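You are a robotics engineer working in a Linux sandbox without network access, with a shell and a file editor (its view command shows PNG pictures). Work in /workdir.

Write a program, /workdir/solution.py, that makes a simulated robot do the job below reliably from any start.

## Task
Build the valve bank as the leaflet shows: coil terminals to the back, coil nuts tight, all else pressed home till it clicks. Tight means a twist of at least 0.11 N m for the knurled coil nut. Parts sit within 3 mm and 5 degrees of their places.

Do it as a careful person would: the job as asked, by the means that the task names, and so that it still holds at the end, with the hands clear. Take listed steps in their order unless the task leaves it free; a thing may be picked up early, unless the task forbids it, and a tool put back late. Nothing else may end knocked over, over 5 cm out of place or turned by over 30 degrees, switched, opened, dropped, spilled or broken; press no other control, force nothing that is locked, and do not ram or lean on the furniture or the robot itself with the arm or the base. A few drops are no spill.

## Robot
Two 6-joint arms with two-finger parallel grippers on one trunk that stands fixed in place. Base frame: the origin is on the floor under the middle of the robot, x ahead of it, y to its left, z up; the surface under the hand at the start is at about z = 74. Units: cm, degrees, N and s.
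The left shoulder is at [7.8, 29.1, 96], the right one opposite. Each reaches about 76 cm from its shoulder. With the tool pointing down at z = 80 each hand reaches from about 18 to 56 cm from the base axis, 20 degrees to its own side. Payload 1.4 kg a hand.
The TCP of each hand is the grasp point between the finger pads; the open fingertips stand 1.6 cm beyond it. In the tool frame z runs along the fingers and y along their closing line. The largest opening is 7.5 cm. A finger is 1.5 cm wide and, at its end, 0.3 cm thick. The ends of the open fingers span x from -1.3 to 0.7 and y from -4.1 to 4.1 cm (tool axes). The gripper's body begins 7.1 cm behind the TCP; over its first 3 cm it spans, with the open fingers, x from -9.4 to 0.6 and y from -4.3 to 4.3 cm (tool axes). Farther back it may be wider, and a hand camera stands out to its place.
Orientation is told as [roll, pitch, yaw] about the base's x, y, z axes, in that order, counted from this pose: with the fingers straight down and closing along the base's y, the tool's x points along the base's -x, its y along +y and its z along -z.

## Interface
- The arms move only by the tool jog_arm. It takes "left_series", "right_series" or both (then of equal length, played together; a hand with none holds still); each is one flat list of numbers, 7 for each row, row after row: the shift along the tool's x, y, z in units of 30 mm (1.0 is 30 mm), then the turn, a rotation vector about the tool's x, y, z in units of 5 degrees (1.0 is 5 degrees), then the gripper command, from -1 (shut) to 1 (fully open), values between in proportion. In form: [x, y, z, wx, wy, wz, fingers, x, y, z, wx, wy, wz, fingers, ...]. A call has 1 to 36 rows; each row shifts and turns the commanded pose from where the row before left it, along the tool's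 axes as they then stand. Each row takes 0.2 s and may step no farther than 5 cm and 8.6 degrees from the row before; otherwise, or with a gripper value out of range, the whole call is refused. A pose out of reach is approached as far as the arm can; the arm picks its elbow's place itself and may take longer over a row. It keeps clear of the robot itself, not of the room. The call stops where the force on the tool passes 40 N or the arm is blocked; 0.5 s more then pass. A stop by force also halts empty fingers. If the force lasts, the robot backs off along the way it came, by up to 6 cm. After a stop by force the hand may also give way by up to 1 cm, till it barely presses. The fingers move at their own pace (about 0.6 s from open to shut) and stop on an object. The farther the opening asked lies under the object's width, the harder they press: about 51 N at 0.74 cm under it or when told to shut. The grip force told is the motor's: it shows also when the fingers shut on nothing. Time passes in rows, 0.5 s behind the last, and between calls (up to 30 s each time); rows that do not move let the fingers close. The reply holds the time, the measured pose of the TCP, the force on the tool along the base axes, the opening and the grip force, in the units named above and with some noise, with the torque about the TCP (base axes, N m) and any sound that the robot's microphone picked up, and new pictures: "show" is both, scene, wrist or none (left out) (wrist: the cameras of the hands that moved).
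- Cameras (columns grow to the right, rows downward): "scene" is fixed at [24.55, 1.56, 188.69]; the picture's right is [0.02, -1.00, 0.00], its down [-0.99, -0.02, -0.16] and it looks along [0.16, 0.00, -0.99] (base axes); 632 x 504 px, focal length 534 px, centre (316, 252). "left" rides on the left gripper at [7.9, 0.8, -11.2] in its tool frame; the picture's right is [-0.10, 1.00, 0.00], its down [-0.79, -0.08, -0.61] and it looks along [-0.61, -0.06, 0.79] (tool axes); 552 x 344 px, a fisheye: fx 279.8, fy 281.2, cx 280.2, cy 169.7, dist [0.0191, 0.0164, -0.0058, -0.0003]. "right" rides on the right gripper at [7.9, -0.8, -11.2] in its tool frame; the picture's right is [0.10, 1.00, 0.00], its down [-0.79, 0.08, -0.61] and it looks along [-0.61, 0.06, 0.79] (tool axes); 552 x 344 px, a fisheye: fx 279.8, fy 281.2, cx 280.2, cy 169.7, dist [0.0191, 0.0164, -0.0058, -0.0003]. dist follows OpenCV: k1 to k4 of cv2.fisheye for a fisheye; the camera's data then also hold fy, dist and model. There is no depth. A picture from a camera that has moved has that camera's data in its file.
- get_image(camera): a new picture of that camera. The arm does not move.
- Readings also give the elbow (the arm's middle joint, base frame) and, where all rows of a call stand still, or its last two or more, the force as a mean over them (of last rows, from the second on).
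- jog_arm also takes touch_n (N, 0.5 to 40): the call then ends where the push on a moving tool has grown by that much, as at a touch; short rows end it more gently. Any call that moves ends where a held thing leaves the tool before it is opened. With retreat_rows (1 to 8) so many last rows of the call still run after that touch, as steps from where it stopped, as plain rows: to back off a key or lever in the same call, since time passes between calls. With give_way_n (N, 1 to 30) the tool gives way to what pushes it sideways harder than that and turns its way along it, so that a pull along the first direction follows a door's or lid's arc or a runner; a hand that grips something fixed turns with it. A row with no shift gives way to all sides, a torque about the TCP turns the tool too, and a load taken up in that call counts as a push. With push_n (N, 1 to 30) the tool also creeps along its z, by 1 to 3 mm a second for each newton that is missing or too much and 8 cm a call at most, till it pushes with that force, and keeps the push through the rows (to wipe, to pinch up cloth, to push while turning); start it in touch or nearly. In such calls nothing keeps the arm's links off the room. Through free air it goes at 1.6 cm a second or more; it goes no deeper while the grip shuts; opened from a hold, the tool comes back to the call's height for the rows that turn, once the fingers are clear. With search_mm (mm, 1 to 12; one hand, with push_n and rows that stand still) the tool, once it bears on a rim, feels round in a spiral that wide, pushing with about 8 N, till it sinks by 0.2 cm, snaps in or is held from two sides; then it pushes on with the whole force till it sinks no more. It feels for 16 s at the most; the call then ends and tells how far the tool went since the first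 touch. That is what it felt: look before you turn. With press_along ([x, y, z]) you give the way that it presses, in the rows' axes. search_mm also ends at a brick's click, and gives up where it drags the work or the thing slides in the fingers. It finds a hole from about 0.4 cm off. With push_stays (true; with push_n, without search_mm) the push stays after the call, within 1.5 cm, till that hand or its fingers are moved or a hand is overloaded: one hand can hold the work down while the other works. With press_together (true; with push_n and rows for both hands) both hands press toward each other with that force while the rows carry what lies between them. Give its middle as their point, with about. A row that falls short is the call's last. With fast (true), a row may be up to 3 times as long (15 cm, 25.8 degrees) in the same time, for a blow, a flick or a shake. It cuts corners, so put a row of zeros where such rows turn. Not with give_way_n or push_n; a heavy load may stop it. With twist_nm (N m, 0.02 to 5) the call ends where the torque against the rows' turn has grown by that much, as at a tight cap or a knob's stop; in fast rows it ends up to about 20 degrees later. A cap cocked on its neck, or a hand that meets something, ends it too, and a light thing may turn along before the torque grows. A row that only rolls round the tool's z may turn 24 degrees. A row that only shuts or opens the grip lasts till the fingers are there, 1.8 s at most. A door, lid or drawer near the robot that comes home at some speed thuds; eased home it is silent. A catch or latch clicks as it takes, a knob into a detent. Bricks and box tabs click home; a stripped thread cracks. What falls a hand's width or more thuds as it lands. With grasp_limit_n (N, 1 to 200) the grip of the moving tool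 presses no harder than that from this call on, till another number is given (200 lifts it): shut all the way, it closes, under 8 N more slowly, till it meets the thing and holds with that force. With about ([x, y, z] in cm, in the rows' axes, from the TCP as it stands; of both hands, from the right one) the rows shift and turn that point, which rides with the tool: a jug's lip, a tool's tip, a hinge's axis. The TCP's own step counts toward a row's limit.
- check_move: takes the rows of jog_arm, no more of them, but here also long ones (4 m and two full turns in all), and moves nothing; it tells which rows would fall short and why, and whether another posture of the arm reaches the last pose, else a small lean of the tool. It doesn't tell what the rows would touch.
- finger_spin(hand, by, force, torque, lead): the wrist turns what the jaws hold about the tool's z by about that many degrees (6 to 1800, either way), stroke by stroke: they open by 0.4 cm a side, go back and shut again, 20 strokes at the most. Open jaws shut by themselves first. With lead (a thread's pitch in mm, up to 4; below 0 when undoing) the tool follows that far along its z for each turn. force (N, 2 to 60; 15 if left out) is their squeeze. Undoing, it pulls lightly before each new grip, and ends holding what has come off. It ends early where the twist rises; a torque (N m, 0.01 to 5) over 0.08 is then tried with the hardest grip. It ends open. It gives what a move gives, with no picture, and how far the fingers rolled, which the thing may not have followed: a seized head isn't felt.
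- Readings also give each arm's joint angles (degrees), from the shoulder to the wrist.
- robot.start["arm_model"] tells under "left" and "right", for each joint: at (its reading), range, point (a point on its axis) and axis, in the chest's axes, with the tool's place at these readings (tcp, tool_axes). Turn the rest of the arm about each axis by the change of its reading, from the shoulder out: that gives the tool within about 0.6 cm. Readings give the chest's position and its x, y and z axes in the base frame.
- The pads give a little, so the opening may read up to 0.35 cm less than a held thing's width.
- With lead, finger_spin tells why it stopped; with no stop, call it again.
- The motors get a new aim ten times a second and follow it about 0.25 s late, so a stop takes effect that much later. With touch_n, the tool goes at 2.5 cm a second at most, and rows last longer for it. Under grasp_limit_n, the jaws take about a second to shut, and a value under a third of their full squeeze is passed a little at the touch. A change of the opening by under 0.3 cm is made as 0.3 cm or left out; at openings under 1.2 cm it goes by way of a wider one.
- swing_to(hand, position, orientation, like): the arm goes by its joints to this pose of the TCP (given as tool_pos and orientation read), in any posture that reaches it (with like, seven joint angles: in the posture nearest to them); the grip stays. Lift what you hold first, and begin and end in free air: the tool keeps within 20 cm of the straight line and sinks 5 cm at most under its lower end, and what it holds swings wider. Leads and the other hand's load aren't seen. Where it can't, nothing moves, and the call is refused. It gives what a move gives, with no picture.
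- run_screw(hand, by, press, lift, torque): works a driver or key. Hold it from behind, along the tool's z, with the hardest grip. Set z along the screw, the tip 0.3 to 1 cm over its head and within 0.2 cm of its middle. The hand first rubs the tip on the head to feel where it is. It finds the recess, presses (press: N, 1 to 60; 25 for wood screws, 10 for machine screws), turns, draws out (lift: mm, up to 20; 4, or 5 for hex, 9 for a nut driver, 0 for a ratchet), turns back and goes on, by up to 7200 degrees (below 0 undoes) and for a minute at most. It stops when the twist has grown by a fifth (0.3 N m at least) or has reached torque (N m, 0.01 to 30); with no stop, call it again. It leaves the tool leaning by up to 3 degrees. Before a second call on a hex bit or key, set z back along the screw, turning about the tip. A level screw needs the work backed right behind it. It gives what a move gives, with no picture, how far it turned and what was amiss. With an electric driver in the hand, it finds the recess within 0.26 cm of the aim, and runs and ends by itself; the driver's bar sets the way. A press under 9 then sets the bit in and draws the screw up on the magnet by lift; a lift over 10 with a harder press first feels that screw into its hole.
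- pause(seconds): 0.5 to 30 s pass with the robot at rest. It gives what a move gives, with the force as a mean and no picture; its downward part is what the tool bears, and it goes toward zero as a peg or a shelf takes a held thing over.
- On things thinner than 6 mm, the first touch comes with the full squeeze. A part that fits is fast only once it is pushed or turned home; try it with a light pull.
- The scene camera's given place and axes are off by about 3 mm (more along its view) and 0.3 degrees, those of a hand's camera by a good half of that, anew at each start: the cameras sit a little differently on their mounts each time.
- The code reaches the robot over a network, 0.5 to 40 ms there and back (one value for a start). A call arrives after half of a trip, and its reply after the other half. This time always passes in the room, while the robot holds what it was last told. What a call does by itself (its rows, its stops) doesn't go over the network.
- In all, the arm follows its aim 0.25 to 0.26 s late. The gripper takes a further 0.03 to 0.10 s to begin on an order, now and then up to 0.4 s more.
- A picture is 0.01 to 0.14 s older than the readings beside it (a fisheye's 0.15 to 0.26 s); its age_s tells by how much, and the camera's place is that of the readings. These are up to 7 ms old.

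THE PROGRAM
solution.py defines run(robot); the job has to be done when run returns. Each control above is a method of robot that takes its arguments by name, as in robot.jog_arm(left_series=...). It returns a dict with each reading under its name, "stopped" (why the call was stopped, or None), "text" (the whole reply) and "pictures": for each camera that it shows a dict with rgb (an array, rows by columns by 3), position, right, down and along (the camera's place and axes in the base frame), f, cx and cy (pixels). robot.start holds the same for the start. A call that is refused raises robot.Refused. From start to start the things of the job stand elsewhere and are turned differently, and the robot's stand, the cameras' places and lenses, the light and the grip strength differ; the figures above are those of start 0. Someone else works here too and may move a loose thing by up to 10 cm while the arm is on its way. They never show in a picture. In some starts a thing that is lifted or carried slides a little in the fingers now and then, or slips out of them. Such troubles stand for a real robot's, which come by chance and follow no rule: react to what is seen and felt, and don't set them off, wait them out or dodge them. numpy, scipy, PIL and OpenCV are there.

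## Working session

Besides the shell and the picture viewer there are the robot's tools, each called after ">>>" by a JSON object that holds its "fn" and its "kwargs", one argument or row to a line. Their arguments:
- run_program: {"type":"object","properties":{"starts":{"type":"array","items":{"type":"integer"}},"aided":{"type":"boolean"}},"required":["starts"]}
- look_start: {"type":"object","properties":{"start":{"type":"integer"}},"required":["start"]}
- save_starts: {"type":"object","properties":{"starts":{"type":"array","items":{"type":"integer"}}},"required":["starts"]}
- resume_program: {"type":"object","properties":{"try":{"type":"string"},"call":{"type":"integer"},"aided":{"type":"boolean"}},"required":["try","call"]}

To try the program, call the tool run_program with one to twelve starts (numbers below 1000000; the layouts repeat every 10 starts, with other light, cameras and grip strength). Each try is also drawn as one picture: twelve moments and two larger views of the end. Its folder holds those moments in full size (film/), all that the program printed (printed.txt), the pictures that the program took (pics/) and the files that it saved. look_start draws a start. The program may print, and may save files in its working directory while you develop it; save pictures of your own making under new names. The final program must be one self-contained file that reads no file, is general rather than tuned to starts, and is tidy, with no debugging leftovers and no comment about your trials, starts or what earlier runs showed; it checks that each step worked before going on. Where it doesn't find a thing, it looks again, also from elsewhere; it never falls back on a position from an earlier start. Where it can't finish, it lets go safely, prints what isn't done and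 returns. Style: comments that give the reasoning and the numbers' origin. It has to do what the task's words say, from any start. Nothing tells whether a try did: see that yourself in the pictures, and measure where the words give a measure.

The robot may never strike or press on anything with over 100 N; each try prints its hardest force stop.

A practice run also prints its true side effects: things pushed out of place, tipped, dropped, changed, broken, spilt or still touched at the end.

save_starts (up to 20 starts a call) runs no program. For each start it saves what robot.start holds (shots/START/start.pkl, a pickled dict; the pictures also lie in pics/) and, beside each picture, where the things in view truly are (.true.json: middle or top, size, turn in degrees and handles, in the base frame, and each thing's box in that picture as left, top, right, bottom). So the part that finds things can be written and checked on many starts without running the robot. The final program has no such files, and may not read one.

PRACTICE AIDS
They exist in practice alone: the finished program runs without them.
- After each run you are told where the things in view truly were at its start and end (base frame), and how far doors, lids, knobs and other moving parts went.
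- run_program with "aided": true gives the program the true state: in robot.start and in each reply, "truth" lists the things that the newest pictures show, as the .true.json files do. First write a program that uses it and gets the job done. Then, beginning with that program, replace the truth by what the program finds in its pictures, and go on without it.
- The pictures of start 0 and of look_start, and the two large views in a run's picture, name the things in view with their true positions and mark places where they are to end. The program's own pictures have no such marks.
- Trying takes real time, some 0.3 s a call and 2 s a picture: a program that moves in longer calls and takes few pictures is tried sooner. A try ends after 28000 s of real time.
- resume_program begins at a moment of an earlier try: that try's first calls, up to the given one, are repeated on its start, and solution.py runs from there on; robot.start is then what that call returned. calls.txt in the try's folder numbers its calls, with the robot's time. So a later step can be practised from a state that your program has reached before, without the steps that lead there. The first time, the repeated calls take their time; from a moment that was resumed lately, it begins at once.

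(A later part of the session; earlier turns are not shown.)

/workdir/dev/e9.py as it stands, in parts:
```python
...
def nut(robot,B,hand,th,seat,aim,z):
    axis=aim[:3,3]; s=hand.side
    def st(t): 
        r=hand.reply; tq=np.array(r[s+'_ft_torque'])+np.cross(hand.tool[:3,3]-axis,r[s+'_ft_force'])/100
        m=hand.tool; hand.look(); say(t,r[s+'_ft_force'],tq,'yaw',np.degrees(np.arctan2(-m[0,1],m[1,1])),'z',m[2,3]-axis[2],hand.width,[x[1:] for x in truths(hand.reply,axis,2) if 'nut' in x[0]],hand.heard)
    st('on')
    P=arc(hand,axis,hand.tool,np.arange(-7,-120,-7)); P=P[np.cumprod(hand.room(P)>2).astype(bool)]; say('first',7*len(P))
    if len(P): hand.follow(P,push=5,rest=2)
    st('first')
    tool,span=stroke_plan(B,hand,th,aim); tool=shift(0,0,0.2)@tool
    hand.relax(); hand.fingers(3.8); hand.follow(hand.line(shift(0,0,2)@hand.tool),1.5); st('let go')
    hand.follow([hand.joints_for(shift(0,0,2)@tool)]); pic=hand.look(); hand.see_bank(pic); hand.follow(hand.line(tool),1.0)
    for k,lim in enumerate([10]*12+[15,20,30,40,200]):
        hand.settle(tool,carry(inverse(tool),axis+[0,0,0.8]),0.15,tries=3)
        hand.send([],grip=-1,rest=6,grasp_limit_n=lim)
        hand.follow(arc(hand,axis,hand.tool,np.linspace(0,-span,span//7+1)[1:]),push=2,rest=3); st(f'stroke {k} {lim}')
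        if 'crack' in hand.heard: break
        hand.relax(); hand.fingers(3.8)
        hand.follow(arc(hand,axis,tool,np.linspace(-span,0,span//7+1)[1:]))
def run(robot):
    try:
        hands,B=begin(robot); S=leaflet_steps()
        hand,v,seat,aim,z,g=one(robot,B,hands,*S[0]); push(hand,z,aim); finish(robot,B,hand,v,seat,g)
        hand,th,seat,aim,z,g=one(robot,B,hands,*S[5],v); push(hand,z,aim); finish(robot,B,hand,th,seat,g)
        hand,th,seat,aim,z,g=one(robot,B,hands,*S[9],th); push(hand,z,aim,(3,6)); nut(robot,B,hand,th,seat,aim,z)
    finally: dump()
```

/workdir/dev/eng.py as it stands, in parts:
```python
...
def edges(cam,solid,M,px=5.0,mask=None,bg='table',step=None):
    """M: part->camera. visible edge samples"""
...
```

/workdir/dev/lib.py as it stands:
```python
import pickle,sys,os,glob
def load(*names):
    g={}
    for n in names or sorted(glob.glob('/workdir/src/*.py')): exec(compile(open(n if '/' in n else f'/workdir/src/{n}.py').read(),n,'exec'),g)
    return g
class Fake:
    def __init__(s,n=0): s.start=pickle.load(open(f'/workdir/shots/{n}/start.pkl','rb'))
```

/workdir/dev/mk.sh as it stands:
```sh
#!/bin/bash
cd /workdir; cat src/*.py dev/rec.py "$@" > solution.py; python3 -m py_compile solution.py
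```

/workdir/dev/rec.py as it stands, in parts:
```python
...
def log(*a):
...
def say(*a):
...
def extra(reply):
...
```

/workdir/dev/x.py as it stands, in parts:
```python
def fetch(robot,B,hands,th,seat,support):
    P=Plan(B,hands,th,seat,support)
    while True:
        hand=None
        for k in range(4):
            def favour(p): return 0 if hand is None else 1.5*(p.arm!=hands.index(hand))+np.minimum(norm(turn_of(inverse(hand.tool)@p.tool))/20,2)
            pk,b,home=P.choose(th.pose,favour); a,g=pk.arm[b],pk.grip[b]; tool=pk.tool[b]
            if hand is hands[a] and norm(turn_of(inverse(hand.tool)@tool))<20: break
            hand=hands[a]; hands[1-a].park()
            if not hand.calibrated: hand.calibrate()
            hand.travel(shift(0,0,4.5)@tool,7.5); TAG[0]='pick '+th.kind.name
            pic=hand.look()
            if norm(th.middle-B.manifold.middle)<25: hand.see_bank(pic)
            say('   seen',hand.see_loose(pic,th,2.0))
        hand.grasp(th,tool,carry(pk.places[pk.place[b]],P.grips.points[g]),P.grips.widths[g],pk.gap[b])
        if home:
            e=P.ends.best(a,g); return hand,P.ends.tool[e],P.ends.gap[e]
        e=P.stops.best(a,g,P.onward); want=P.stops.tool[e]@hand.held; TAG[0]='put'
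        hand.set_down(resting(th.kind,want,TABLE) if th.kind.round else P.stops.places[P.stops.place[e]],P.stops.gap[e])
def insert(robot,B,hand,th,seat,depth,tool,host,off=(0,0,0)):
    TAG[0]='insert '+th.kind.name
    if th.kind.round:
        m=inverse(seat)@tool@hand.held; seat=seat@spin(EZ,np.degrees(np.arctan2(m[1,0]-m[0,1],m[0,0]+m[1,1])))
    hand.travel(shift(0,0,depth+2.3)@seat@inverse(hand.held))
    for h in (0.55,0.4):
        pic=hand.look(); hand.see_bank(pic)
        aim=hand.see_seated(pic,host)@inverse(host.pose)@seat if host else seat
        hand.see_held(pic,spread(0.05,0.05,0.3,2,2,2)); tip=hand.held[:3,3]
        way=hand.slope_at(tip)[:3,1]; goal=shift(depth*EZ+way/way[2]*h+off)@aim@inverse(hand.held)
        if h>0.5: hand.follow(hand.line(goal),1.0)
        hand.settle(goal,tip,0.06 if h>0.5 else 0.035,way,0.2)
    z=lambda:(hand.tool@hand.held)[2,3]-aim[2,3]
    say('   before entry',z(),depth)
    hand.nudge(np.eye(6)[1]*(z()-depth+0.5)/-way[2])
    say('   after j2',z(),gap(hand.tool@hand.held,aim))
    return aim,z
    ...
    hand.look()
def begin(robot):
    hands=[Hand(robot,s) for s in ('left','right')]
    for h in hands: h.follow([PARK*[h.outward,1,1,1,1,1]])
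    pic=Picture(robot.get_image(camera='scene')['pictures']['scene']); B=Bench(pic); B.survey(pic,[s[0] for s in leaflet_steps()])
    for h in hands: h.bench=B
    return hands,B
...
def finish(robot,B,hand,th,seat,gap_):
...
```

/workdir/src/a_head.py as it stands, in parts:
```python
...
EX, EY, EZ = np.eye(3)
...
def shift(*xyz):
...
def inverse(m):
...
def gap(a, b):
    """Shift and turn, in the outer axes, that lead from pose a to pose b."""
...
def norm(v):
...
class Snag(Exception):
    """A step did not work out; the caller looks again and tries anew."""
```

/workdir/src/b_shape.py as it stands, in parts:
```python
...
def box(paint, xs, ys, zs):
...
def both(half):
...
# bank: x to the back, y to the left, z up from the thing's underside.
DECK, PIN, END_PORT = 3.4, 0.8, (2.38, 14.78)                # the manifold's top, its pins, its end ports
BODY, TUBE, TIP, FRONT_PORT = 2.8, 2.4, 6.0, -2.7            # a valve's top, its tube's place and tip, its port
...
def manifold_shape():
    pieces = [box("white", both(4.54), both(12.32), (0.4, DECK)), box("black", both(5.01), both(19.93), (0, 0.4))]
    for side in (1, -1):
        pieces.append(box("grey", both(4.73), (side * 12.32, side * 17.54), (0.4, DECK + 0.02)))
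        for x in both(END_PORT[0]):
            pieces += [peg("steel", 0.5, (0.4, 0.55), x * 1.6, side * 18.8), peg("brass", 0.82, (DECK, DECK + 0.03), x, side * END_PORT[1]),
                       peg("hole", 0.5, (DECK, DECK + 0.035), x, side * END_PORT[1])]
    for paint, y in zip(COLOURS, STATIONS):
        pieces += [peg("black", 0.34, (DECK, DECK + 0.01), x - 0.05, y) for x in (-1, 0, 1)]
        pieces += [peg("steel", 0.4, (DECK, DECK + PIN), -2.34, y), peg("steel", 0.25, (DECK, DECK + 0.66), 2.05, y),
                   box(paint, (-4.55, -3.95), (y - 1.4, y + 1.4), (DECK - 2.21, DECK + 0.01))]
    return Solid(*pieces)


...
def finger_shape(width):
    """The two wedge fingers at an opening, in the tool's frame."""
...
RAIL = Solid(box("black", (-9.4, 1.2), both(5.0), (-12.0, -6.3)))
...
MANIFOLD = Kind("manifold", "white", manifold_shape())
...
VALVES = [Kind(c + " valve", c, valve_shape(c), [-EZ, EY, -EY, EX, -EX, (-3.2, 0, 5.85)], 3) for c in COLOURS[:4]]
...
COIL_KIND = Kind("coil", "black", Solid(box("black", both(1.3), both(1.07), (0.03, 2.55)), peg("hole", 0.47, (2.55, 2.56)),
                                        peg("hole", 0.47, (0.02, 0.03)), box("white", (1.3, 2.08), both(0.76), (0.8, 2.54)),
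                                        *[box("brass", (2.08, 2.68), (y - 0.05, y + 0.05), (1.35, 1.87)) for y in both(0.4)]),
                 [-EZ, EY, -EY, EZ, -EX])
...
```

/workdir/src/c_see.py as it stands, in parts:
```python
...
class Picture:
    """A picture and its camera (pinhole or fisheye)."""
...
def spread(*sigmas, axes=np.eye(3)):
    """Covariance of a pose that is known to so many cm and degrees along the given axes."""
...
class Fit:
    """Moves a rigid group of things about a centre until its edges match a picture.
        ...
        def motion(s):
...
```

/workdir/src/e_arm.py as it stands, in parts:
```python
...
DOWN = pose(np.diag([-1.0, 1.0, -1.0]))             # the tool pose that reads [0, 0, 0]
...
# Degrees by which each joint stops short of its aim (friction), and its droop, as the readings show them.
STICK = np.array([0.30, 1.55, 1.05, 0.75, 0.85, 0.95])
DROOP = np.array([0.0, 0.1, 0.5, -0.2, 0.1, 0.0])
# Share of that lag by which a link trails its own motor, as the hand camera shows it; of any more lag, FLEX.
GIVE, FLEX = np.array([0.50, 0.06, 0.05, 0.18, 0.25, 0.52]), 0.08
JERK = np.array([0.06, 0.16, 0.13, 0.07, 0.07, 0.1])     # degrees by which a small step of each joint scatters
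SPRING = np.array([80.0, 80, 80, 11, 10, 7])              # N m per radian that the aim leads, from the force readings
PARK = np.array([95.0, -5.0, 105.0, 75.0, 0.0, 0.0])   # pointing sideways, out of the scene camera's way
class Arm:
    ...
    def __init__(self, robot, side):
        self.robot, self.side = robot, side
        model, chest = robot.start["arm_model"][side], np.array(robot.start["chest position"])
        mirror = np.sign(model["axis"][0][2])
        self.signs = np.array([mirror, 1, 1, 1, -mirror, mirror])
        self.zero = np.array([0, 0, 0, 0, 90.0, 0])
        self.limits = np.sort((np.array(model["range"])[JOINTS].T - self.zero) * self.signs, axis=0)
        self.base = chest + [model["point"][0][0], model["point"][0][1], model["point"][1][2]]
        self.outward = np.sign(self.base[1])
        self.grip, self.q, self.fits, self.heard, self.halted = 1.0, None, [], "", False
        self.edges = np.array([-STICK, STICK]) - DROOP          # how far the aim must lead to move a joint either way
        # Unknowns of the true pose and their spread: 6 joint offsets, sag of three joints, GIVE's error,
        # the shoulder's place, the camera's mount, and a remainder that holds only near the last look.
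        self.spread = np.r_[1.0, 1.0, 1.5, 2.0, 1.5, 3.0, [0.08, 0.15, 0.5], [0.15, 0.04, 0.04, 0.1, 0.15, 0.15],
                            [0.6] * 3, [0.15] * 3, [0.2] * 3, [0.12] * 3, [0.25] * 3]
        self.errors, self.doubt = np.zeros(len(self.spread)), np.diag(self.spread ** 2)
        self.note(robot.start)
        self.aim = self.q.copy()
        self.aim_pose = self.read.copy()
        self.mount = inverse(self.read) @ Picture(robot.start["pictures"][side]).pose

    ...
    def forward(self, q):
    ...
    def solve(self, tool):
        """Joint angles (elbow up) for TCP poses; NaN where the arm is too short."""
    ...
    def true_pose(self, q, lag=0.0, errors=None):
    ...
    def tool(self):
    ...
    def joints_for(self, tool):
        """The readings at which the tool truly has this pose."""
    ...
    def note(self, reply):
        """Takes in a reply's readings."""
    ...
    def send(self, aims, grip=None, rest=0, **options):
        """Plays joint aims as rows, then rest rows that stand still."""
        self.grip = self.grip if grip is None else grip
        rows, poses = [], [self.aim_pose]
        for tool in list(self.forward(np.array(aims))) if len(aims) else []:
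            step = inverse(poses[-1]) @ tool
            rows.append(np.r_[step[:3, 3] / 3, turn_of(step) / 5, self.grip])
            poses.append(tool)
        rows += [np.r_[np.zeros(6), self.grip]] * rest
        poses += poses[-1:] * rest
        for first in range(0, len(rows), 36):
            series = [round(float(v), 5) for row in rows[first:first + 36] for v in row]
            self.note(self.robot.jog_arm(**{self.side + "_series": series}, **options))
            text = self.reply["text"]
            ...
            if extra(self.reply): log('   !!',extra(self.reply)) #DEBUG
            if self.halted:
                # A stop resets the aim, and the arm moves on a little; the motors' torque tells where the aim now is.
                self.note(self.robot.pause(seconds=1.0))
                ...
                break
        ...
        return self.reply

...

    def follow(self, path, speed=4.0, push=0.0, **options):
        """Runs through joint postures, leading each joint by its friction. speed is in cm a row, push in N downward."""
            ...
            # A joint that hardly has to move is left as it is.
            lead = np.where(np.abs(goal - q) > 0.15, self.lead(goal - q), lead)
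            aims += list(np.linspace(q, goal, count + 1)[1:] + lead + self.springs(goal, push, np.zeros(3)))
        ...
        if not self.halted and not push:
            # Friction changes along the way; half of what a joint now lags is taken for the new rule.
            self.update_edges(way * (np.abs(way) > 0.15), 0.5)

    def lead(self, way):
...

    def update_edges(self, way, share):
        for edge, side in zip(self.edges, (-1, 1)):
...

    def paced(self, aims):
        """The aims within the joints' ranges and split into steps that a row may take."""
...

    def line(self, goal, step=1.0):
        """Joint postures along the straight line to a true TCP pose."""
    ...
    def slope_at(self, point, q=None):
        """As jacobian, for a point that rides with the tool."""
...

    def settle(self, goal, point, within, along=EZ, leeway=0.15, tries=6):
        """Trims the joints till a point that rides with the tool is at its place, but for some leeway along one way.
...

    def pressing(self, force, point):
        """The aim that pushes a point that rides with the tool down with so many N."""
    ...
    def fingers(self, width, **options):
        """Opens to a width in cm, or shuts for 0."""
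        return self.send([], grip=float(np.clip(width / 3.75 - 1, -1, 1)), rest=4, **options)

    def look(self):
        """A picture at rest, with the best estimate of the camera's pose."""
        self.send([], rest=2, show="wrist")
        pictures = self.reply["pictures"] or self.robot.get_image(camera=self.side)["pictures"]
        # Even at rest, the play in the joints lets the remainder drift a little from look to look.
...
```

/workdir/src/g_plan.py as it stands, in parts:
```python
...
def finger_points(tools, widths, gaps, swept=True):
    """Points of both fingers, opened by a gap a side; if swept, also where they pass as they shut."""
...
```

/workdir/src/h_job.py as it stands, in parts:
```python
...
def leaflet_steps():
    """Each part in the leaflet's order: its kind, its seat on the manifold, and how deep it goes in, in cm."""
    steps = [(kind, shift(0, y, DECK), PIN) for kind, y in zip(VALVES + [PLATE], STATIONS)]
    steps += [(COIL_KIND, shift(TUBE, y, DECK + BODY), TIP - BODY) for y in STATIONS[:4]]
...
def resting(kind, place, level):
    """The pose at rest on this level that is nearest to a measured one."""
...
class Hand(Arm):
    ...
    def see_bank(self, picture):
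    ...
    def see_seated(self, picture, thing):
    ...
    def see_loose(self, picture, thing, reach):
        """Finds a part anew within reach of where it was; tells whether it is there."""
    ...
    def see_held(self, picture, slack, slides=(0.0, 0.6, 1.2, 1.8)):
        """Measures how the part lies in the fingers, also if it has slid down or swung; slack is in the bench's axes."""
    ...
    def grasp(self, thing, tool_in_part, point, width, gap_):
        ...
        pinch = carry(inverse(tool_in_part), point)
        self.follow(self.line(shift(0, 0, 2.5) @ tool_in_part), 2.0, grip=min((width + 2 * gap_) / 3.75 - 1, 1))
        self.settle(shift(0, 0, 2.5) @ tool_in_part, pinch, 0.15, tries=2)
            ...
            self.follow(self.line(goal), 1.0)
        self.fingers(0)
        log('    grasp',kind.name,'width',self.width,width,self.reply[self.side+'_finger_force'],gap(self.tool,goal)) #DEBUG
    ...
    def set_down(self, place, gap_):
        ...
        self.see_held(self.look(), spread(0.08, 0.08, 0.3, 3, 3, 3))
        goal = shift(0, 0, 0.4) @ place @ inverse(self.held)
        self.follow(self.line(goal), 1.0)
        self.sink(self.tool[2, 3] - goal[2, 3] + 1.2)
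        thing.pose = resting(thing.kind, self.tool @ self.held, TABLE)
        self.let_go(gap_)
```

```bash
cd /workdir; cat > dev/deck.py <<'E'
import sys,pickle; sys.path.insert(0,'/workdir/dev')
from lib import *
globals().update(load()); np.set_printoptions(precision=2,suppress=True,linewidth=200)
def pic(r): return Picture({**r['pic'],'rgb':cv2.imdecode(np.frombuffer(r['pic']['rgb'],np.uint8),1)},r['pose'])
R=pickle.load(open('/workdir/runs/010_start10/rec.pkl','rb'))
for i in (9,10,16,17,18,19,28,29):
    r=R[i]; p=pic(r); M=shift(48.5,-2.0,74); oth=[(finger_shape(r['width']),r['tool']),(RAIL,r['tool'])]
    for k in range(2):
        f=Fit(p,[(MANIFOLD.solid,M)],oth+[(VALVES[0].solid,M@shift(0,9.6,DECK))],M[:3,3]+[0,9,3],spread(1,1,1,3,3,3),30 if k==0 else 5); M=f.motion@M
    V=M@shift(0,9.6,DECK); C=V@shift(TUBE,0,BODY)
    g=Fit(p,[(VALVES[0].solid,V)],oth+([(COIL_KIND.solid,C)] if i>15 else []),V[:3,3],spread(.3,.3,.3,.2,.2,1),6,2)
    print(i,r['side'],round(f.share,2),round(g.share,2),getattr(g,'step',None))
    if i>15:
        g=Fit(p,[(COIL_KIND.solid,C)],oth,C[:3,3],spread(.05,.05,.3,.2,.2,1),6,2); print('    coil',round(g.share,2),getattr(g,'step',None))
E
python3 dev/deck.py; python3 dev/rv.py 010 2.2 3 plain 25 27 28 31 44 46
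```

```text
9 left 0.82 0.84 [ 0.14 -0.01 -0.09 -0.05  0.06 -1.2 ]
10 left 0.74 0.84 [ 0.15 -0.14 -0.06 -0.02 -0.01 -0.72]
16 left 0.79 0.87 [ 0.13  0.   -0.09 -0.01  0.06 -1.03]
    coil 0.64 [ 0.01 -0.01  0.19 -0.01 -0.   -0.37]
17 right 0.87 0.81 [ 0.08  0.02  0.02  0.    0.01 -0.18]
    coil 0.0 None
18 right 0.79 0.84 [ 0.   -0.08  0.04  0.    0.05 -0.56]
    coil 0.79 [ 0.02 -0.01 -0.01  0.    0.01  0.04]
19 right 0.89 0.9 [ 0.14  0.06 -0.04  0.02  0.01 -1.1 ]
    coil 0.76 [ 0.02 -0.03  0.03  0.02  0.01  0.16]
28 right 0.89 0.85 [ 0.08  0.02 -0.01  0.01 -0.01 -0.88]
    coil 0.5 [-0.03 -0.01 -0.61  0.   -0.01  0.01]
29 right 0.73 0.84 [-0.15  0.32 -0.2   0.   -0.03 -0.62]
    coil 0.65 [-0.05 -0.02 -0.06  0.01 -0.06  0.29]
```

View /workdir/v/m.png

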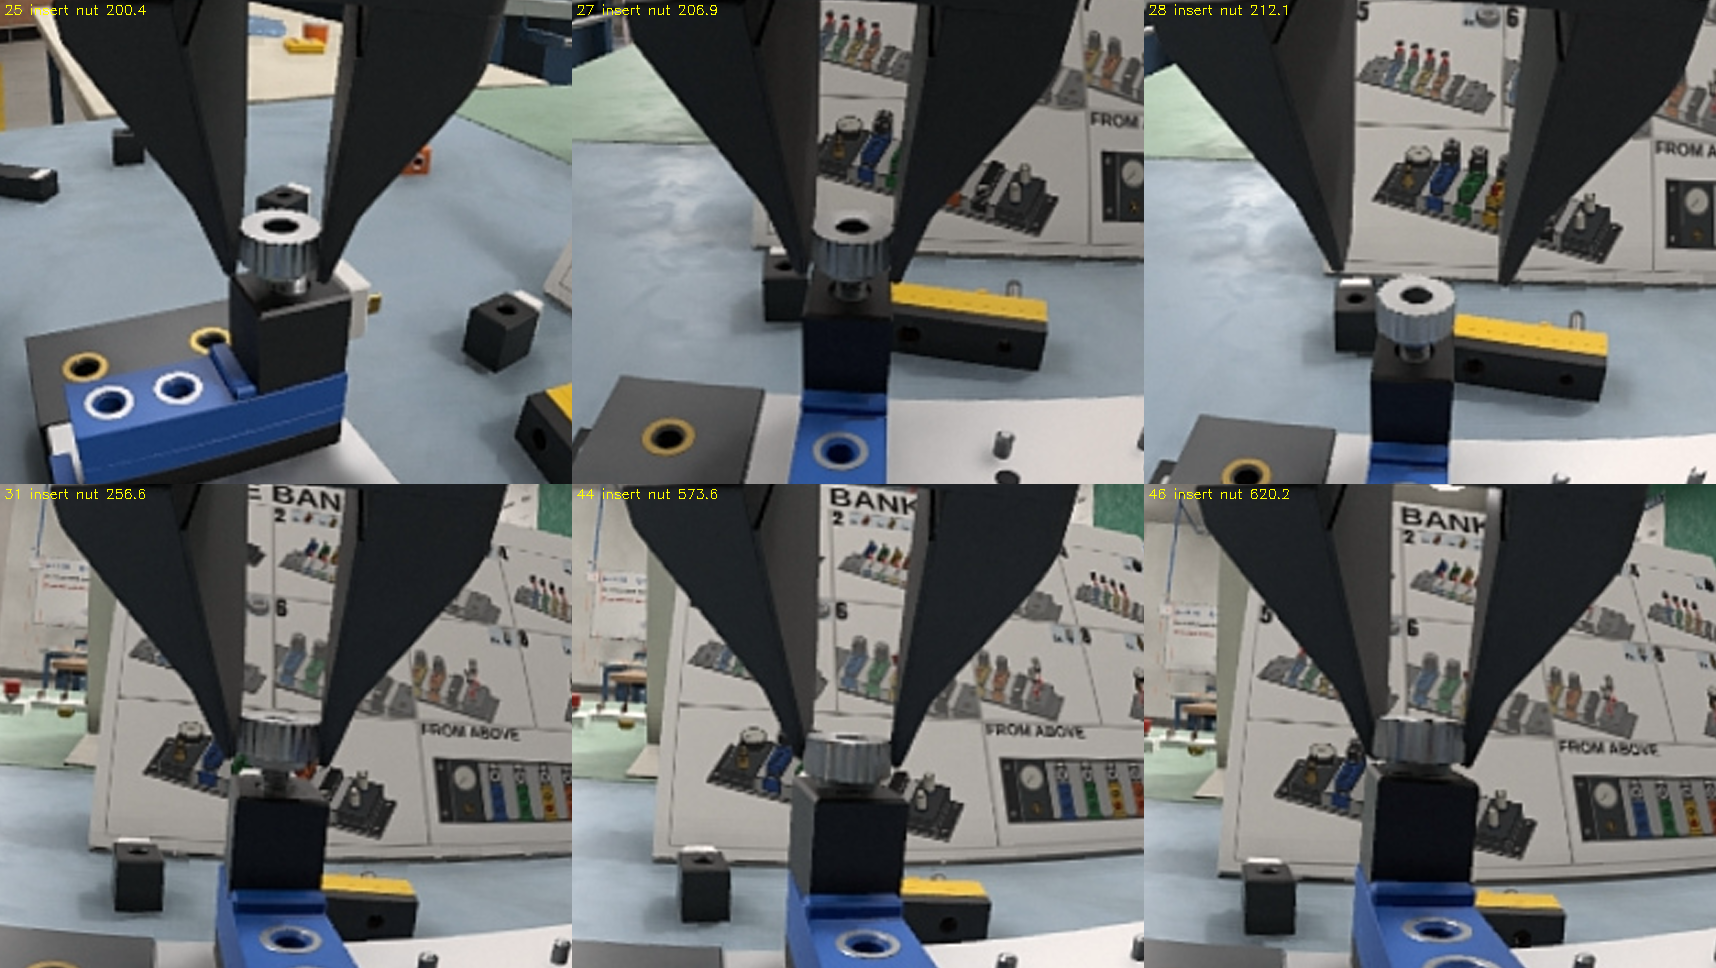

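```bash
cd /workdir; python3 - <<'E'
s=open('src/e_arm.py').read()
def rep(a,b,n=1):
    global s
    assert s.count(a)>=1,a
    s=s.replace(a,b)
rep("""STICK = np.array([0.30, 1.55, 1.05, 0.75, 0.85, 0.95])
DROOP = np.array([0.0, 0.1, 0.5, -0.2, 0.1, 0.0])
""","""STICK = np.array([0.25, 1.35, 0.95, 0.75, 0.78, 0.82])
DROOP = np.array([0.0, 0.25, 0.2, 0.0, 0.0, 0.0])
""")
rep("""JERK = np.array([0.06, 0.16, 0.13, 0.07, 0.07, 0.1])     # degrees by which a small step of each joint scatters
""","""# A pulse of one row starts to move a wrist joint at this many degrees, and moves it by this share of the rest.
PULSE_START, PULSE_GAIN = np.array([1.5, 1.15, 1.15]), 0.43
""")
rep("""        self.edges = np.array([-STICK, STICK]) - DROOP          # how far the aim must lead to move a joint either way
""","""        self.edges = np.array([-STICK, STICK]) - DROOP          # how far the aim must lead to move a joint either way
        self.pulses = np.array([PULSE_START, PULSE_START])
""")
a=s.index("            if self.halted:\n                # A stop resets"); b=s.index("    def follow(")
s=s[:a]+'''            if self.halted or "push_n" in options:
                return self.reset_aim()
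            self.aim_pose = poses[min(first + 36, len(rows))]
            self.aim = self.solve(self.aim_pose)

    def reset_aim(self):
        """A stop or a push leaves the commanded pose unknown; a swing to where the tool already is sets it anew."""
        self.last = self.reply
        self.aim = self.q + self.edges.mean(axis=0)
        self.aim_pose = self.forward(self.aim)
        angles = Rotation.from_matrix((self.aim_pose @ DOWN)[:3, :3]).as_euler("xyz", degrees=True)
        self.note(self.robot.swing_to(hand=self.side, position=self.aim_pose[:3, 3].tolist(), orientation=angles.tolist(),
                                      like=self.reply[self.side + "_joint angles"]))
        log('   reset',extra(self.reply),self.aim-self.q,self.reply[self.side+'_ft_force']) #DEBUG

'''+s[b:]
rep("""            # Friction changes along the way; half of what a joint now lags is taken for the new rule.
            self.update_edges(way * (np.abs(way) > 0.15), 0.5)
""","""            # The lag scatters from move to move, so the rule follows it only slowly.
            self.edges += 0.12 * (self.aim - self.q - self.edges) * np.array([way < -0.3, way > 0.3])
            self.edges = np.clip(self.edges, *np.array([[-2 * STICK, 0.3 * STICK], [-0.3 * STICK, 2 * STICK]]) - DROOP)
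""")
a=s.index("    def update_edges("); b=s.index("    def paced(")
s=s[:a]+s[b:]
rep("lead = np.where(np.abs(goal - q) > 0.15, self.lead(goal - q), lead)","lead = np.where(np.abs(goal - q) > 0.1, self.lead(goal - q), lead)")
a=s.index("    def settle("); b=s.index("    def pressing(")
s=s[:a]+'''    def slack(self):
        """The aim midway between the friction's edges, at which the aim's own scatter stirs no joint."""
        return self.q + self.edges.mean(axis=0)

    def poise(self, goal, point, height, within, twist):
        """Stops about height cm above a goal, where the shoulder alone swings a point of the tool onto its place.

        The big joints stick and jump by millimetres, so the last of the miss is taken out with pulses of the wrist.
        twist is the turn about the vertical, in degrees, that does no harm. Tells whether the hand had to move.
        """
        goal_q = self.joints_for(goal)
        over = self.true_pose(goal_q + np.eye(6)[1] * height / self.slope_at(point, goal_q)[2, 1])
        trust, runs = np.diag(np.array([within, within, np.inf, 2.0, 2.0, twist]) ** -2.0), 0
        for k in range(9):
            slope = self.slope_at(point)
            miss = gap(self.true_pose(self.q) @ shift(point), goal @ shift(point))
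            above, arc = -miss[2], slope[:, 1] / slope[2, 1]
            miss, wrist = miss + arc * above, slope[:, 3:] - np.outer(arc, slope[2, 3:])
            log('      poise',above,miss,self.aim-self.q) #DEBUG
            if runs < 3 and (abs(above - 1.1 * height) > 0.8 * height or norm(miss[:2]) > 0.8 or norm(miss[3:5]) > 3):
                runs += 1
                self.follow(self.line(over), 1.5)
            elif norm(miss[:2]) > within or abs(miss[5]) > twist:
                self.pulse(np.linalg.solve(wrist.T @ trust @ wrist + 0.3 * np.eye(3), wrist.T @ trust @ miss))
            else:
                break
            if self.halted:
                raise Snag("the arm was stopped")
        return k > 0

    def pulse(self, step):
        """Moves the wrist joints a little by a brief kick of their aims, and learns how hard a kick each needs."""
        step = np.clip(step, -1.3, 1.3) * (np.abs(step) > 0.06)
        way, before = ((step > 0).astype(int), np.arange(3)), self.q
        kick = np.sign(step) * self.pulses[way] + step / PULSE_GAIN
        self.send(self.paced([self.slack() + np.r_[0, 0, 0, kick], self.slack() + np.r_[0, 0, 0, step]]))
        short = np.sign(step) * (step - (self.q - before)[3:])
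        self.pulses[way] = np.clip(self.pulses[way] + 0.8 * short, 0.4, 3.2)
        log('      pulse',step,self.q-before,self.pulses.ravel()) #DEBUG

    def lower(self, depth, point):
        """Swings down by the shoulder alone; what the tool meets stops it softly, at about 3 N for each cm too many."""
        step = depth / -self.slope_at(point)[2, 1]
        aims = np.tile(self.slack(), (int(depth / 0.6) + 2, 1))
        aims[:, 1] = self.q[1] + self.edges[1, 1] + np.linspace(0, step, len(aims))
        self.send(self.paced(aims), rest=1)

    def relax(self):
        """Takes all push off, so that nothing jumps when the hand lets go; a loaded arm springs back in stages."""
        for _ in range(3):
            before = self.q
            self.send(self.paced([self.slack()]))
            if np.abs(self.q - before).max() < 0.3:
                break

'''+s[b:]
rep("""        self.send([], rest=2, show="wrist")
""","""        self.send(self.paced([self.slack()]), rest=1, show="wrist")
""")
rep("return self.send([], grip=float","self.send([], grip=float")
open('src/e_arm.py','w').write(s)

s=open('src/h_job.py').read()
a=s.index("        self.follow(self.line(shift(0, 0, 2.5) @ tool_in_part), 2.0"); b=s.index("        self.fingers(0)")
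s=s[:a]+'''        self.follow(self.line(shift(0, 0, 2.8) @ tool_in_part), 2.0, grip=min((width + 2 * gap_) / 3.75 - 1, 1))
        before = thing.middle
        if not self.see_loose(self.look(), thing, 0):
            raise Snag("the part is not where it was")
        goal = shift(thing.middle - before) @ tool_in_part
        self.poise(goal, pinch, 2.4, 0.2, 3)
        self.poise(goal, pinch, 0.8, 0.12, 3)
        air = finger_points(goal, np.array([width]), gap_, False)[..., 2].min() - level
        touched = air < 0.3
        self.lower(self.tool[2, 3] - goal[2, 3] + (air + 0.8 if touched else -0.05), pinch)
        low = finger_points(self.tool, np.array([self.width]), 0.0, False)[..., 2].min()
        log('      touch',touched,air,low-level) #DEBUG
        self.relax()
'''+s[b:]
a=s.index("        goal = shift(0, 0, 0.4) @ place"); b=s.index("        thing.pose = resting(thing.kind, self.tool")
s=s[:a]+'''        goal = place @ inverse(self.held)
        self.poise(goal, self.pinch, 0.8, 0.4, 4)
        self.lower(self.tool[2, 3] - goal[2, 3] + 1.0, self.pinch)
'''+s[b:]
rep("steps = [(kind, shift(0, y, DECK), PIN)","steps = [(kind, shift(0.08, y, DECK), PIN)")
open('src/h_job.py','w').write(s)
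s=open('src/b_shape.py').read()
rep("DECK, PIN, END_PORT = 3.4,","DECK, PIN, END_PORT = 3.6,")
rep("(0.4, DECK)), box(\"black\", both(5.01), both(19.93), (0, 0.4))","(0.6, DECK)), box(\"black\", both(5.01), both(19.93), (0.1, 0.6))")
rep("(0.4, DECK + 0.02)","(0.6, DECK + 0.02)"); rep("(0.4, 0.55)","(0.6, 0.75)")
open('src/b_shape.py','w').write(s)

s=open('dev/x.py').read()
a=s.index("    for h in (0.55,0.4):"); b=s.index("def begin(")
s=s[:a]+'''    for k in range(4):
        pic=hand.look(); hand.see_bank(pic)
        aim=hand.see_seated(pic,host)@inverse(host.pose)@seat if host else seat
        hand.see_held(pic,spread(0.05,0.05,0.3,2,2,2)); tip=hand.held[:3,3]
        if not hand.poise(shift(depth*EZ+off)@aim@inverse(hand.held),tip,0.7,0.07 if k<2 else 0.1,10 if th.kind.round else 0.8): break
    z=lambda:(hand.tool@hand.held)[2,3]-aim[2,3]
    say('   before entry',k,z(),depth)
    hand.lower(z()-depth+1.2,tip)
    say('   after j2',gap(aim,hand.tool@hand.held),hand.reply[hand.side+'_ft_force'])
    return aim,z
def push(hand,z,aim,forces=(4,8,12,16,20,24)):
    hand.heard=''; out=[]
    for F in forces:
        hand.send(hand.paced([hand.pressing(F,hand.held[:3,3])]),rest=1); log('   push',F,gap(aim,hand.tool@hand.held),hand.reply[hand.side+'_ft_force'],hand.width,hand.heard); out.append((F,round(float(z()),2),hand.reply[hand.side+'_ft_force'][2]))
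        if hand.heard or hand.halted: break
    say('   push',out,hand.heard)
def search(hand,z,aim,F=12):
    hand.heard=''; t=hand.reply['time']
    hand.send([],rest=2,push_n=F,search_mm=5,press_along=(-hand.tool[2,:3]).tolist())
    say('   search',hand.reply['time']-t,extra(hand.last),gap(aim,hand.tool@hand.held),hand.last[hand.side+'_ft_force'],hand.reply[hand.side+'_ft_force'])
'''+s[b:]
s=s.replace("    for h in hands: h.follow(","    for h in hands: h.reset_aim(); h.follow(")
open('dev/x.py','w').write(s)
s=open('dev/e9.py').read()
a=s.index("    for k,lim in"); b=s.index("def run(")
s=s[:a]+'''    tw=0.12; stops=0
    for k in range(26):
        hand.send([],grip=-1,rest=3); z0=hand.tool[2,3]-tool[2,3]; y0=hand.tool
        hand.follow(arc(hand,axis,hand.tool,np.linspace(0,-span,span//7+1)[1:]),twist_nm=tw); h=hand.halted
        say('   z0',z0,'turned',gap(y0,hand.tool)[5],hand.last['stopped'] if h else '',hand.last[s+'_ft_torque'] if h else ''); st(f'stroke {k} {tw}')
        if 'crack' in hand.heard: break
        if h and k>9: tw+=0.04
        if tw>0.45: break
        hand.fingers(3.8); now=gap(y0,hand.tool)[5]
        hand.follow(arc(hand,axis,tool,np.linspace(now,0,int(abs(now))//7+2)[1:]))
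'''+s[b:]
s=s.replace("push(hand,z,aim); finish(robot,B,hand,th,seat,g)","push(hand,z,aim,(4,8)); finish(robot,B,hand,th,seat,g)").replace("push(hand,z,aim,(3,6)); nut","push(hand,z,aim,(3,6)); search(hand,z,aim,8); nut")
open('dev/e9.py','w').write(s)
E
dev/mk.sh dev/x.py dev/e9.py
```

```text
(no output)
```

>>> {"fn": "run_program", "kwargs": {
  "starts": [1,2],
  "aided": true
}}

```text
start 1: the program crashed; ended at 196 s after 116 calls; force stops 0; side effects: none; picture: runs/013_start1/film.png
truly, at the start (base frame, cm): plug-on coil middle [51.1, 37.2, 75.3], turned -59.0 degrees; plug-on coil middle [49.6, 23.0, 75.3], turned -101.0 degrees; plug-on coil middle [51.2, 27.8, 75.3], turned -88.0 degrees; plug-on coil middle [57.3, 27.7, 75.3], turned -87.0 degrees; blue bank valve middle [38.6, 20.8, 77.0], turned -72.0 degrees; green bank valve middle [43.5, 48.5, 75.1], turned -34.0 degrees; yellow bank valve middle [66.5, 14.7, 75.1], turned -155.0 degrees; orange bank valve middle [57.2, 50.7, 75.1], turned 97.0 degrees; knurled coil nut middle [37.1, -31.8, 74.6], turned -110.0 degrees; knurled coil nut middle [42.1, -5.5, 74.6], turned 158.0 degrees; knurled coil nut middle [29.0, -10.7, 74.6], turned 91.0 degrees; knurled coil nut middle [67.6, -9.3, 74.6], turned 73.0 degrees; blanking plate middle [67.2, -2.7, 74.9], turned -137.0 degrees; port stopper middle [37.6, -46.0, 74.6], turned -17.0 degrees; port stopper middle [50.9, -27.1, 74.6], turned 141.0 degrees; push-in gauge middle [42.8, -16.8, 76.1], turned -178.0 degrees
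truly, at the end (base frame, cm): plug-on coil middle [51.1, 37.2, 75.3], turned -59.0 degrees; plug-on coil middle [56.6, 7.7, 81.7], turned -90.0 degrees; plug-on coil middle [51.2, 27.8, 75.3], turned -88.0 degrees; plug-on coil middle [57.3, 27.7, 75.3], turned -87.0 degrees; blue bank valve middle [53.5, 7.7, 80.6], turned -90.0 degrees; green bank valve middle [43.5, 48.5, 75.1], turned -34.0 degrees; yellow bank valve middle [66.5, 14.7, 75.1], turned -155.0 degrees; orange bank valve middle [57.2, 50.7, 75.1], turned 97.0 degrees; knurled coil nut middle [37.1, -31.8, 74.6], turned -110.0 degrees; knurled coil nut middle [55.9, 7.7, 84.2], turned 163.0 degrees; knurled coil nut middle [29.0, -10.7, 74.6], turned 91.0 degrees; knurled coil nut middle [67.6, -9.3, 74.6], turned 73.0 degrees; blanking plate middle [67.2, -2.7, 74.9], turned -137.0 degrees; port stopper middle [37.6, -46.0, 74.6], turned -17.0 degrees; port stopper middle [50.9, -27.1, 74.6], turned 141.0 degrees; push-in gauge middle [42.8, -16.8, 76.1], turned -178.0 degrees
===== blue valve
   seen True
   before entry 1 2.0 0.8
   after j2 [ 0.06  0.02  0.58 -0.42  0.7   0.  ] [-8.3, 2.9, 2.5]
   push [(4, 0.56, 4.6), (8, 0.5, 11.3), (12, 0.34, 14.7), (16, 0.34, 17.1), (20, -0.06, 22.4)] heard: snap
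   seated [0. 0. 0. 0. 0. 0.]
   truth [('blue bank valve', [53.5, 7.6, 80.6], -90.0, 0)]
===== coil
   seen True
   before entry 2 3.41 3.2
   after j2 [-0.06 -0.    2.42 -0.4   0.53 -0.03] [0.4, -0.5, 1.6]
   push [(4, 1.78, 1.9), (8, 0.17, 6.5)] 
   seated [-0.    0.05  0.   -0.01  0.01 -0.21]
   truth [('plug-on coil', [56.5, 7.7, 81.7], -90.0, 0)]
===== nut
   seen True
   before entry 2 0.81 0.6
   after j2 [ 0.11  0.15  0.63  0.41  0.75 -0.01] [-1.5, -0.2, 3.6]
   push [(3, 0.59, 8.2), (6, 0.61, 10.0)] 
   search 17.5 ['the left tool went since the first touch: [-0.03, 0.02, -0.06]'] [ 0.1   0.08  0.53 -0.1  -1.86  0.09] [3.3, -2.7, 8.2] [0.2, -0.1, 2.1]
on [0.2, -0.1, 2.1] [0.1  0.03 0.  ] yaw -0.23 z 2.31 1.96 [([55.9, 7.7, 84.2], -113.0, 1)] 
first 84
first [-5.0, 2.0, 5.7] [0.   0.03 0.13] yaw -84.07 z 2.61 1.96 [([55.9, 7.7, 84.2], 163.0, 0)] 
stroke (np.float64(10.903114770299293), np.int64(194), np.int64(12), 9) [-0.77  0.    0.64 -0.65  0.    1.    0.    0.   -0.64  0.   -0.77  1.94]
Traceback (most recent call last):
  File "solution.py", line 1471, in run
    hand,th,seat,aim,z,g=one(robot,B,hands,*S[9],th); push(hand,z,aim,(3,6)); search(hand,z,aim,8); nut(robot,B,hand,th,seat,aim,z)
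                                                                                                    ~~~^^^^^^^^^^^^^^^^^^^^^^^^^^^^
  File "solution.py", line 1454, in nut
    hand.relax(); hand.fingers(3.8); hand.follow(hand.line(shift(0,0,2)@hand.tool),1.5); st('let go')
                                                 ~~~~~~~~~^^^^^^^^^^^^^^^^^^^^^^^^
  File "solution.py", line 754, in line
    raise Snag("out of reach")
<run_path>.Snag: out of reach

start 2: the program crashed; ended at 108 s after 60 calls; force stops 1, the hardest at 40 N; side effects: bank coil is still touched; picture: runs/013_start2/film.png
truly, at the start (base frame, cm): plug-on coil middle [61.8, 33.8, 75.3], turned -115.0 degrees; plug-on coil middle [49.8, 21.0, 75.3], turned -103.0 degrees; plug-on coil middle [55.8, 22.7, 75.3], turned -123.0 degrees; plug-on coil middle [62.6, 12.0, 75.3], turned -96.0 degrees; blue bank valve middle [42.7, 27.9, 77.0], turned -103.0 degrees; green bank valve middle [43.3, 36.5, 75.1], turned -28.0 degrees; yellow bank valve middle [32.4, 14.9, 75.1], turned -135.0 degrees; orange bank valve middle [68.2, 25.3, 75.1], turned -15.0 degrees; knurled coil nut middle [30.7, -38.7, 74.6], turned -94.0 degrees; knurled coil nut middle [57.0, -12.5, 74.6], turned 35.0 degrees; knurled coil nut middle [48.6, -52.8, 74.6], turned -153.0 degrees; knurled coil nut middle [36.7, -27.1, 74.6], turned -111.0 degrees; blanking plate middle [52.5, 46.4, 74.9], turned 150.0 degrees; port stopper middle [62.4, -41.4, 74.6], turned 57.0 degrees; port stopper middle [58.9, -26.3, 74.6], turned -145.0 degrees; push-in gauge middle [56.5, -27.5, 75.5], turned 102.0 degrees
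truly, at the end (base frame, cm): plug-on coil middle [61.8, 33.8, 75.3], turned -115.0 degrees; plug-on coil middle [51.2, 3.1, 85.8], turned -90.0 degrees; plug-on coil middle [55.8, 22.7, 75.3], turned -123.0 degrees; plug-on coil middle [62.6, 12.0, 75.3], turned -96.0 degrees; blue bank valve middle [48.5, 2.6, 80.6], turned -90.0 degrees; green bank valve middle [43.3, 36.5, 75.1], turned -28.0 degrees; yellow bank valve middle [32.4, 14.9, 75.1], turned -135.0 degrees; orange bank valve middle [68.2, 25.3, 75.1], turned -15.0 degrees; knurled coil nut middle [30.7, -38.7, 74.6], turned -94.0 degrees; knurled coil nut middle [57.0, -12.5, 74.6], turned 35.0 degrees; knurled coil nut middle [48.6, -52.8, 74.6], turned -153.0 degrees; knurled coil nut middle [36.7, -27.1, 74.6], turned -111.0 degrees; blanking plate middle [52.5, 46.4, 74.9], turned 150.0 degrees; port stopper middle [62.4, -41.4, 74.6], turned 57.0 degrees; port stopper middle [58.9, -26.3, 74.6], turned -145.0 degrees; push-in gauge middle [56.5, -27.5, 75.5], turned 102.0 degrees
===== blue valve
   seen True
   before entry 1 1.5 0.8
   after j2 [ 0.06 -0.04  0.67  0.24  0.08  0.08] [-5.7, 4.1, 2.4]
   push [(4, 0.58, 5.8), (8, 0.59, 9.1), (12, 0.49, 12.9), (16, 0.11, 17.8)] heard: snap
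   seated [ 0.01  0.02 -0.    0.02  0.01  0.11]
   truth [('blue bank valve', [48.5, 2.6, 80.7], -90.0, 0)]
===== coil
   seen True
Traceback (most recent call last):
  File "solution.py", line 1470, in run
    hand,th,seat,aim,z,g=one(robot,B,hands,*S[5],v); push(hand,z,aim,(4,8)); finish(robot,B,hand,th,seat,g)
                         ~~~^^^^^^^^^^^^^^^^^^^^^^^
  File "solution.py", line 1425, in one
    aim,z=insert(robot,B,hand,th,seat,depth,tool,host,off)
          ~~~~~~^^^^^^^^^^^^^^^^^^^^^^^^^^^^^^^^^^^^^^^^^^
  File "solution.py", line 1399, in insert
    if not hand.poise(shift(depth*EZ+off)@aim@inverse(hand.held),tip,0.7,0.07 if k<2 else 0.1,10 if th.kind.round else 0.8): break
           ~~~~~~~~~~^^^^^^^^^^^^^^^^^^^^^^^^^^^^^^^^^^^^^^^^^^^^^^^^^^^^^^^^^^^^^^^^^^^^^^^^^^^^^^^^^^^^^^^^^^^^^^^^^^^^^^
  File "solution.py", line 795, in poise
    raise Snag("the arm was stopped")
<run_path>.Snag: the arm was stopped
```

```bash
cd /workdir; grep -v "obs" runs/013_start2/log.txt | cut -c1-190 | sed -n '1,2p;7,200p'; tail -4 runs/013_start2/calls.txt; python3 dev/rv.py 013_start2 1.2 2 full -1 -2
```

```text
   reset [] [-0.01 -0.25 -0.19 -0.   -0.01 -0.01] [0.8, -0.2, 0.1]
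   reset [] [ 0.02 -0.2  -0.23  0.   -0.01 -0.04] [0.9, -0.4, -0.3]
    look 3 pick blue valve 46.5
      find blue valve 2.52 [ 0.41  0.   -0.  ] 0
   seen True
    look 4 pick blue valve 49.1
      poise 2.73 [ 1.5  -0.08  0.   -0.22 -4.58  0.08] [-0.   -0.17 -0.11  0.3   0.08  0.03]
      poise 2.49 [ 0.15  0.02  0.   -0.02 -0.68  0.1 ] [ 0.04 -0.12  0.92 -1.76  0.08 -0.03]
      poise 2.49 [ 0.15  0.02  0.   -0.02 -0.68  0.1 ] [ 0.04 -0.12  0.92 -1.76  0.08 -0.03]
      poise 0.9 [ 0.22 -0.    0.    0.03 -0.25  0.07] [ 0.03  1.45  0.41 -1.14  0.13 -0.11]
      pulse [-0.51  0.   -0.  ] [-0.01 -0.03 -0.06 -0.84 -0.02  0.03] [1.24 1.15 1.15 1.5  1.15 1.15]
      poise 0.95 [-0.16  0.02  0.    0.09  0.59  0.12] [ 0.   -0.16 -0.07  0.17  0.03 -0.11]
      pulse [ 0.39  0.06 -0.  ] [ 0.02 -0.03  0.02  0.76  0.06 -0.03] [1.24 1.15 1.15 1.21 1.15 1.15]
      poise 0.95 [ 0.16 -0.02  0.   -0.   -0.16  0.06] [-0.02 -0.16 -0.15 -0.52  0.01 -0.05]
      pulse [-0.38 -0.   -0.  ] [ 0.06 -0.   -0.01 -0.2  -0.08  0.02] [1.38 1.15 1.15 1.21 1.15 1.15]
      poise 0.96 [ 0.07 -0.03  0.    0.08  0.04  0.04] [-0.06 -0.18 -0.11 -0.34  0.08 -0.1 ]
      touch True 0.14 0.07
    grasp blue valve width 2.18 2.2 56.4 [ 0.16 -0.04  0.07 -0.05 -0.18  0.11]
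    look 5 pick blue valve 59.0
      held 0 0.0 0.84 587 [-0.03  0.   -0.04  0.02  0.3  -0.01]
    look 6 insert blue valve 65.4
      held 0 0.0 0.77 581 [ 0.02 -0.01 -0.03  0.    0.16 -0.08]
      poise 2.31 [ 0.62 -0.28  0.   -1.48 -2.61 -0.  ] [-0.03 -0.25 -0.09 -0.16  0.01  0.02]
      poise 0.8 [ 0.22 -0.    0.   -0.23 -0.61  0.03] [ 0.05 -1.69  1.45 -2.06  0.14  0.08]
      pulse [-0.4   0.34  0.  ] [ 0.07  0.06  0.07 -0.94  0.17 -0.02] [0.95 1.15 1.15 1.21 1.28 1.15]
      poise 0.73 [-0.18  0.11  0.    0.11  0.24 -0.09] [-0.08 -0.28 -0.11  0.31  0.18 -0.06]
      pulse [ 0.47 -0.    0.08] [-0.01  0.02 -0.    0.49 -0.04  0.02] [0.95 1.15 1.15 1.19 1.28 1.2 ]
      poise 0.71 [ 0.01  0.02  0.   -0.11 -0.18 -0.05] [ 0.01 -0.24 -0.04 -0.25  0.05 -0.02]
    look 7 insert blue valve 69.5
      held 0 0.0 0.77 578 [0.   0.   0.   0.   0.04 0.04]
      poise 0.71 [ 0.02  0.04  0.   -0.1  -0.22 -0.11] [ 0.   -0.25  0.02 -0.26  0.01 -0.07]
   before entry 1 1.5 0.8
   after j2 [ 0.06 -0.04  0.67  0.24  0.08  0.08] [-5.7, 4.1, 2.4]
   push 4 [ 0.1  -0.09  0.58  0.17 -0.09  0.13] [2.5, -1.2, 5.8] 2.18 
   push 8 [ 0.17 -0.04  0.59  0.03 -0.06  0.2 ] [-1.0, -0.1, 9.1] 2.18 
   push 12 [ 0.25  0.01  0.49  0.03 -0.23  0.32] [2.3, -1.2, 12.9] 2.18 
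   !! ['heard: snap']
   push 16 [ 0.28 -0.01  0.11  0.01 -0.48  0.22] [3.9, -0.9, 17.8] 2.18 heard: snap
   push [(4, 0.58, 5.8), (8, 0.59, 9.1), (12, 0.49, 12.9), (16, 0.11, 17.8)] heard: snap
    look 8 after 82.5
   seated [ 0.01  0.02 -0.    0.02  0.01  0.11]
   truth [('blue bank valve', [48.5, 2.6, 80.7], -90.0, 0)]
===== coil
    look 9 pick coil 88.7
      find coil 3.95 [ 0.  0. -0.] 0
   seen True
    look 10 pick coil 91.0
      poise 2.99 [ 1.25  0.02  0.   -0.79 -3.66  0.32] [ 0.09 -0.13 -0.14  0.14  0.1  -0.35]
      poise 2.51 [ 0.16  0.12  0.   -0.08 -0.28  0.14] [ 0.49  1.44  0.64 -1.57  0.03 -0.3 ]
      pulse [-0.32  0.39  0.  ] [-0.03 -0.04 -0.04 -0.72  0.24  0.08] [0.64 1.15 1.15 1.19 1.41 1.2 ]
      poise 2.64 [-0.15  0.13  0.   -0.2   0.41  0.16] [ 0.06 -0.16 -0.08  0.12  0.15 -0.12]
      poise 2.64 [-0.15  0.13  0.   -0.2   0.41  0.16] [ 0.06 -0.16 -0.08  0.12  0.15 -0.12]
      poise 0.94 [ 0.13  0.2   0.    0.16 -0.53  0.3 ] [ 0.23  1.22 -0.77  0.15 -0.59 -0.15]
      pulse [-0.21  0.66  0.08] [-0.09 -0.08 -0.09 -0.01  0.65  0.05] [0.79 1.15 1.15 1.19 1.42 1.22]
      poise 1.04 [ 0.05  0.09  0.   -0.44 -0.36  0.22] [ 0.12 -0.11 -0.03 -0.47  0.02 -0.01]
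      touch False 0.38 0.66
    grasp coil width 2.16 2.14 55.8 [-0.02  0.3  -0.3  -0.4   0.01  0.45]
    look 11 pick coil 99.7
      held 0 0.0 0.75 228 [ 0.04  0.    0.08 -0.41 -1.51  0.01]
    look 12 insert coil 106.0
      held 0 0.0 0.73 227 [-0.07 -0.    0.03 -0.02  2.76 -0.07]
      poise 2.66 [ 0.19  0.01  0.   -0.93 -5.05 -0.05] [-0.05 -0.27 -0.07  0.03  0.    0.09]
   !! ['stopped in row 2 (left hand): the force on the tool passed its limit at 40 N (the readings are from after the stop); the commanded pose is now the measured one']
   reset [] [-0.06 -0.24  0.44 -1.09 -0.   -0.  ] [-1.5, -0.1, -0.1]
57 105.0 s jog_arm
58 106.0 s jog_arm
59 107.4 s jog_arm
60 108.2 s swing_to
```

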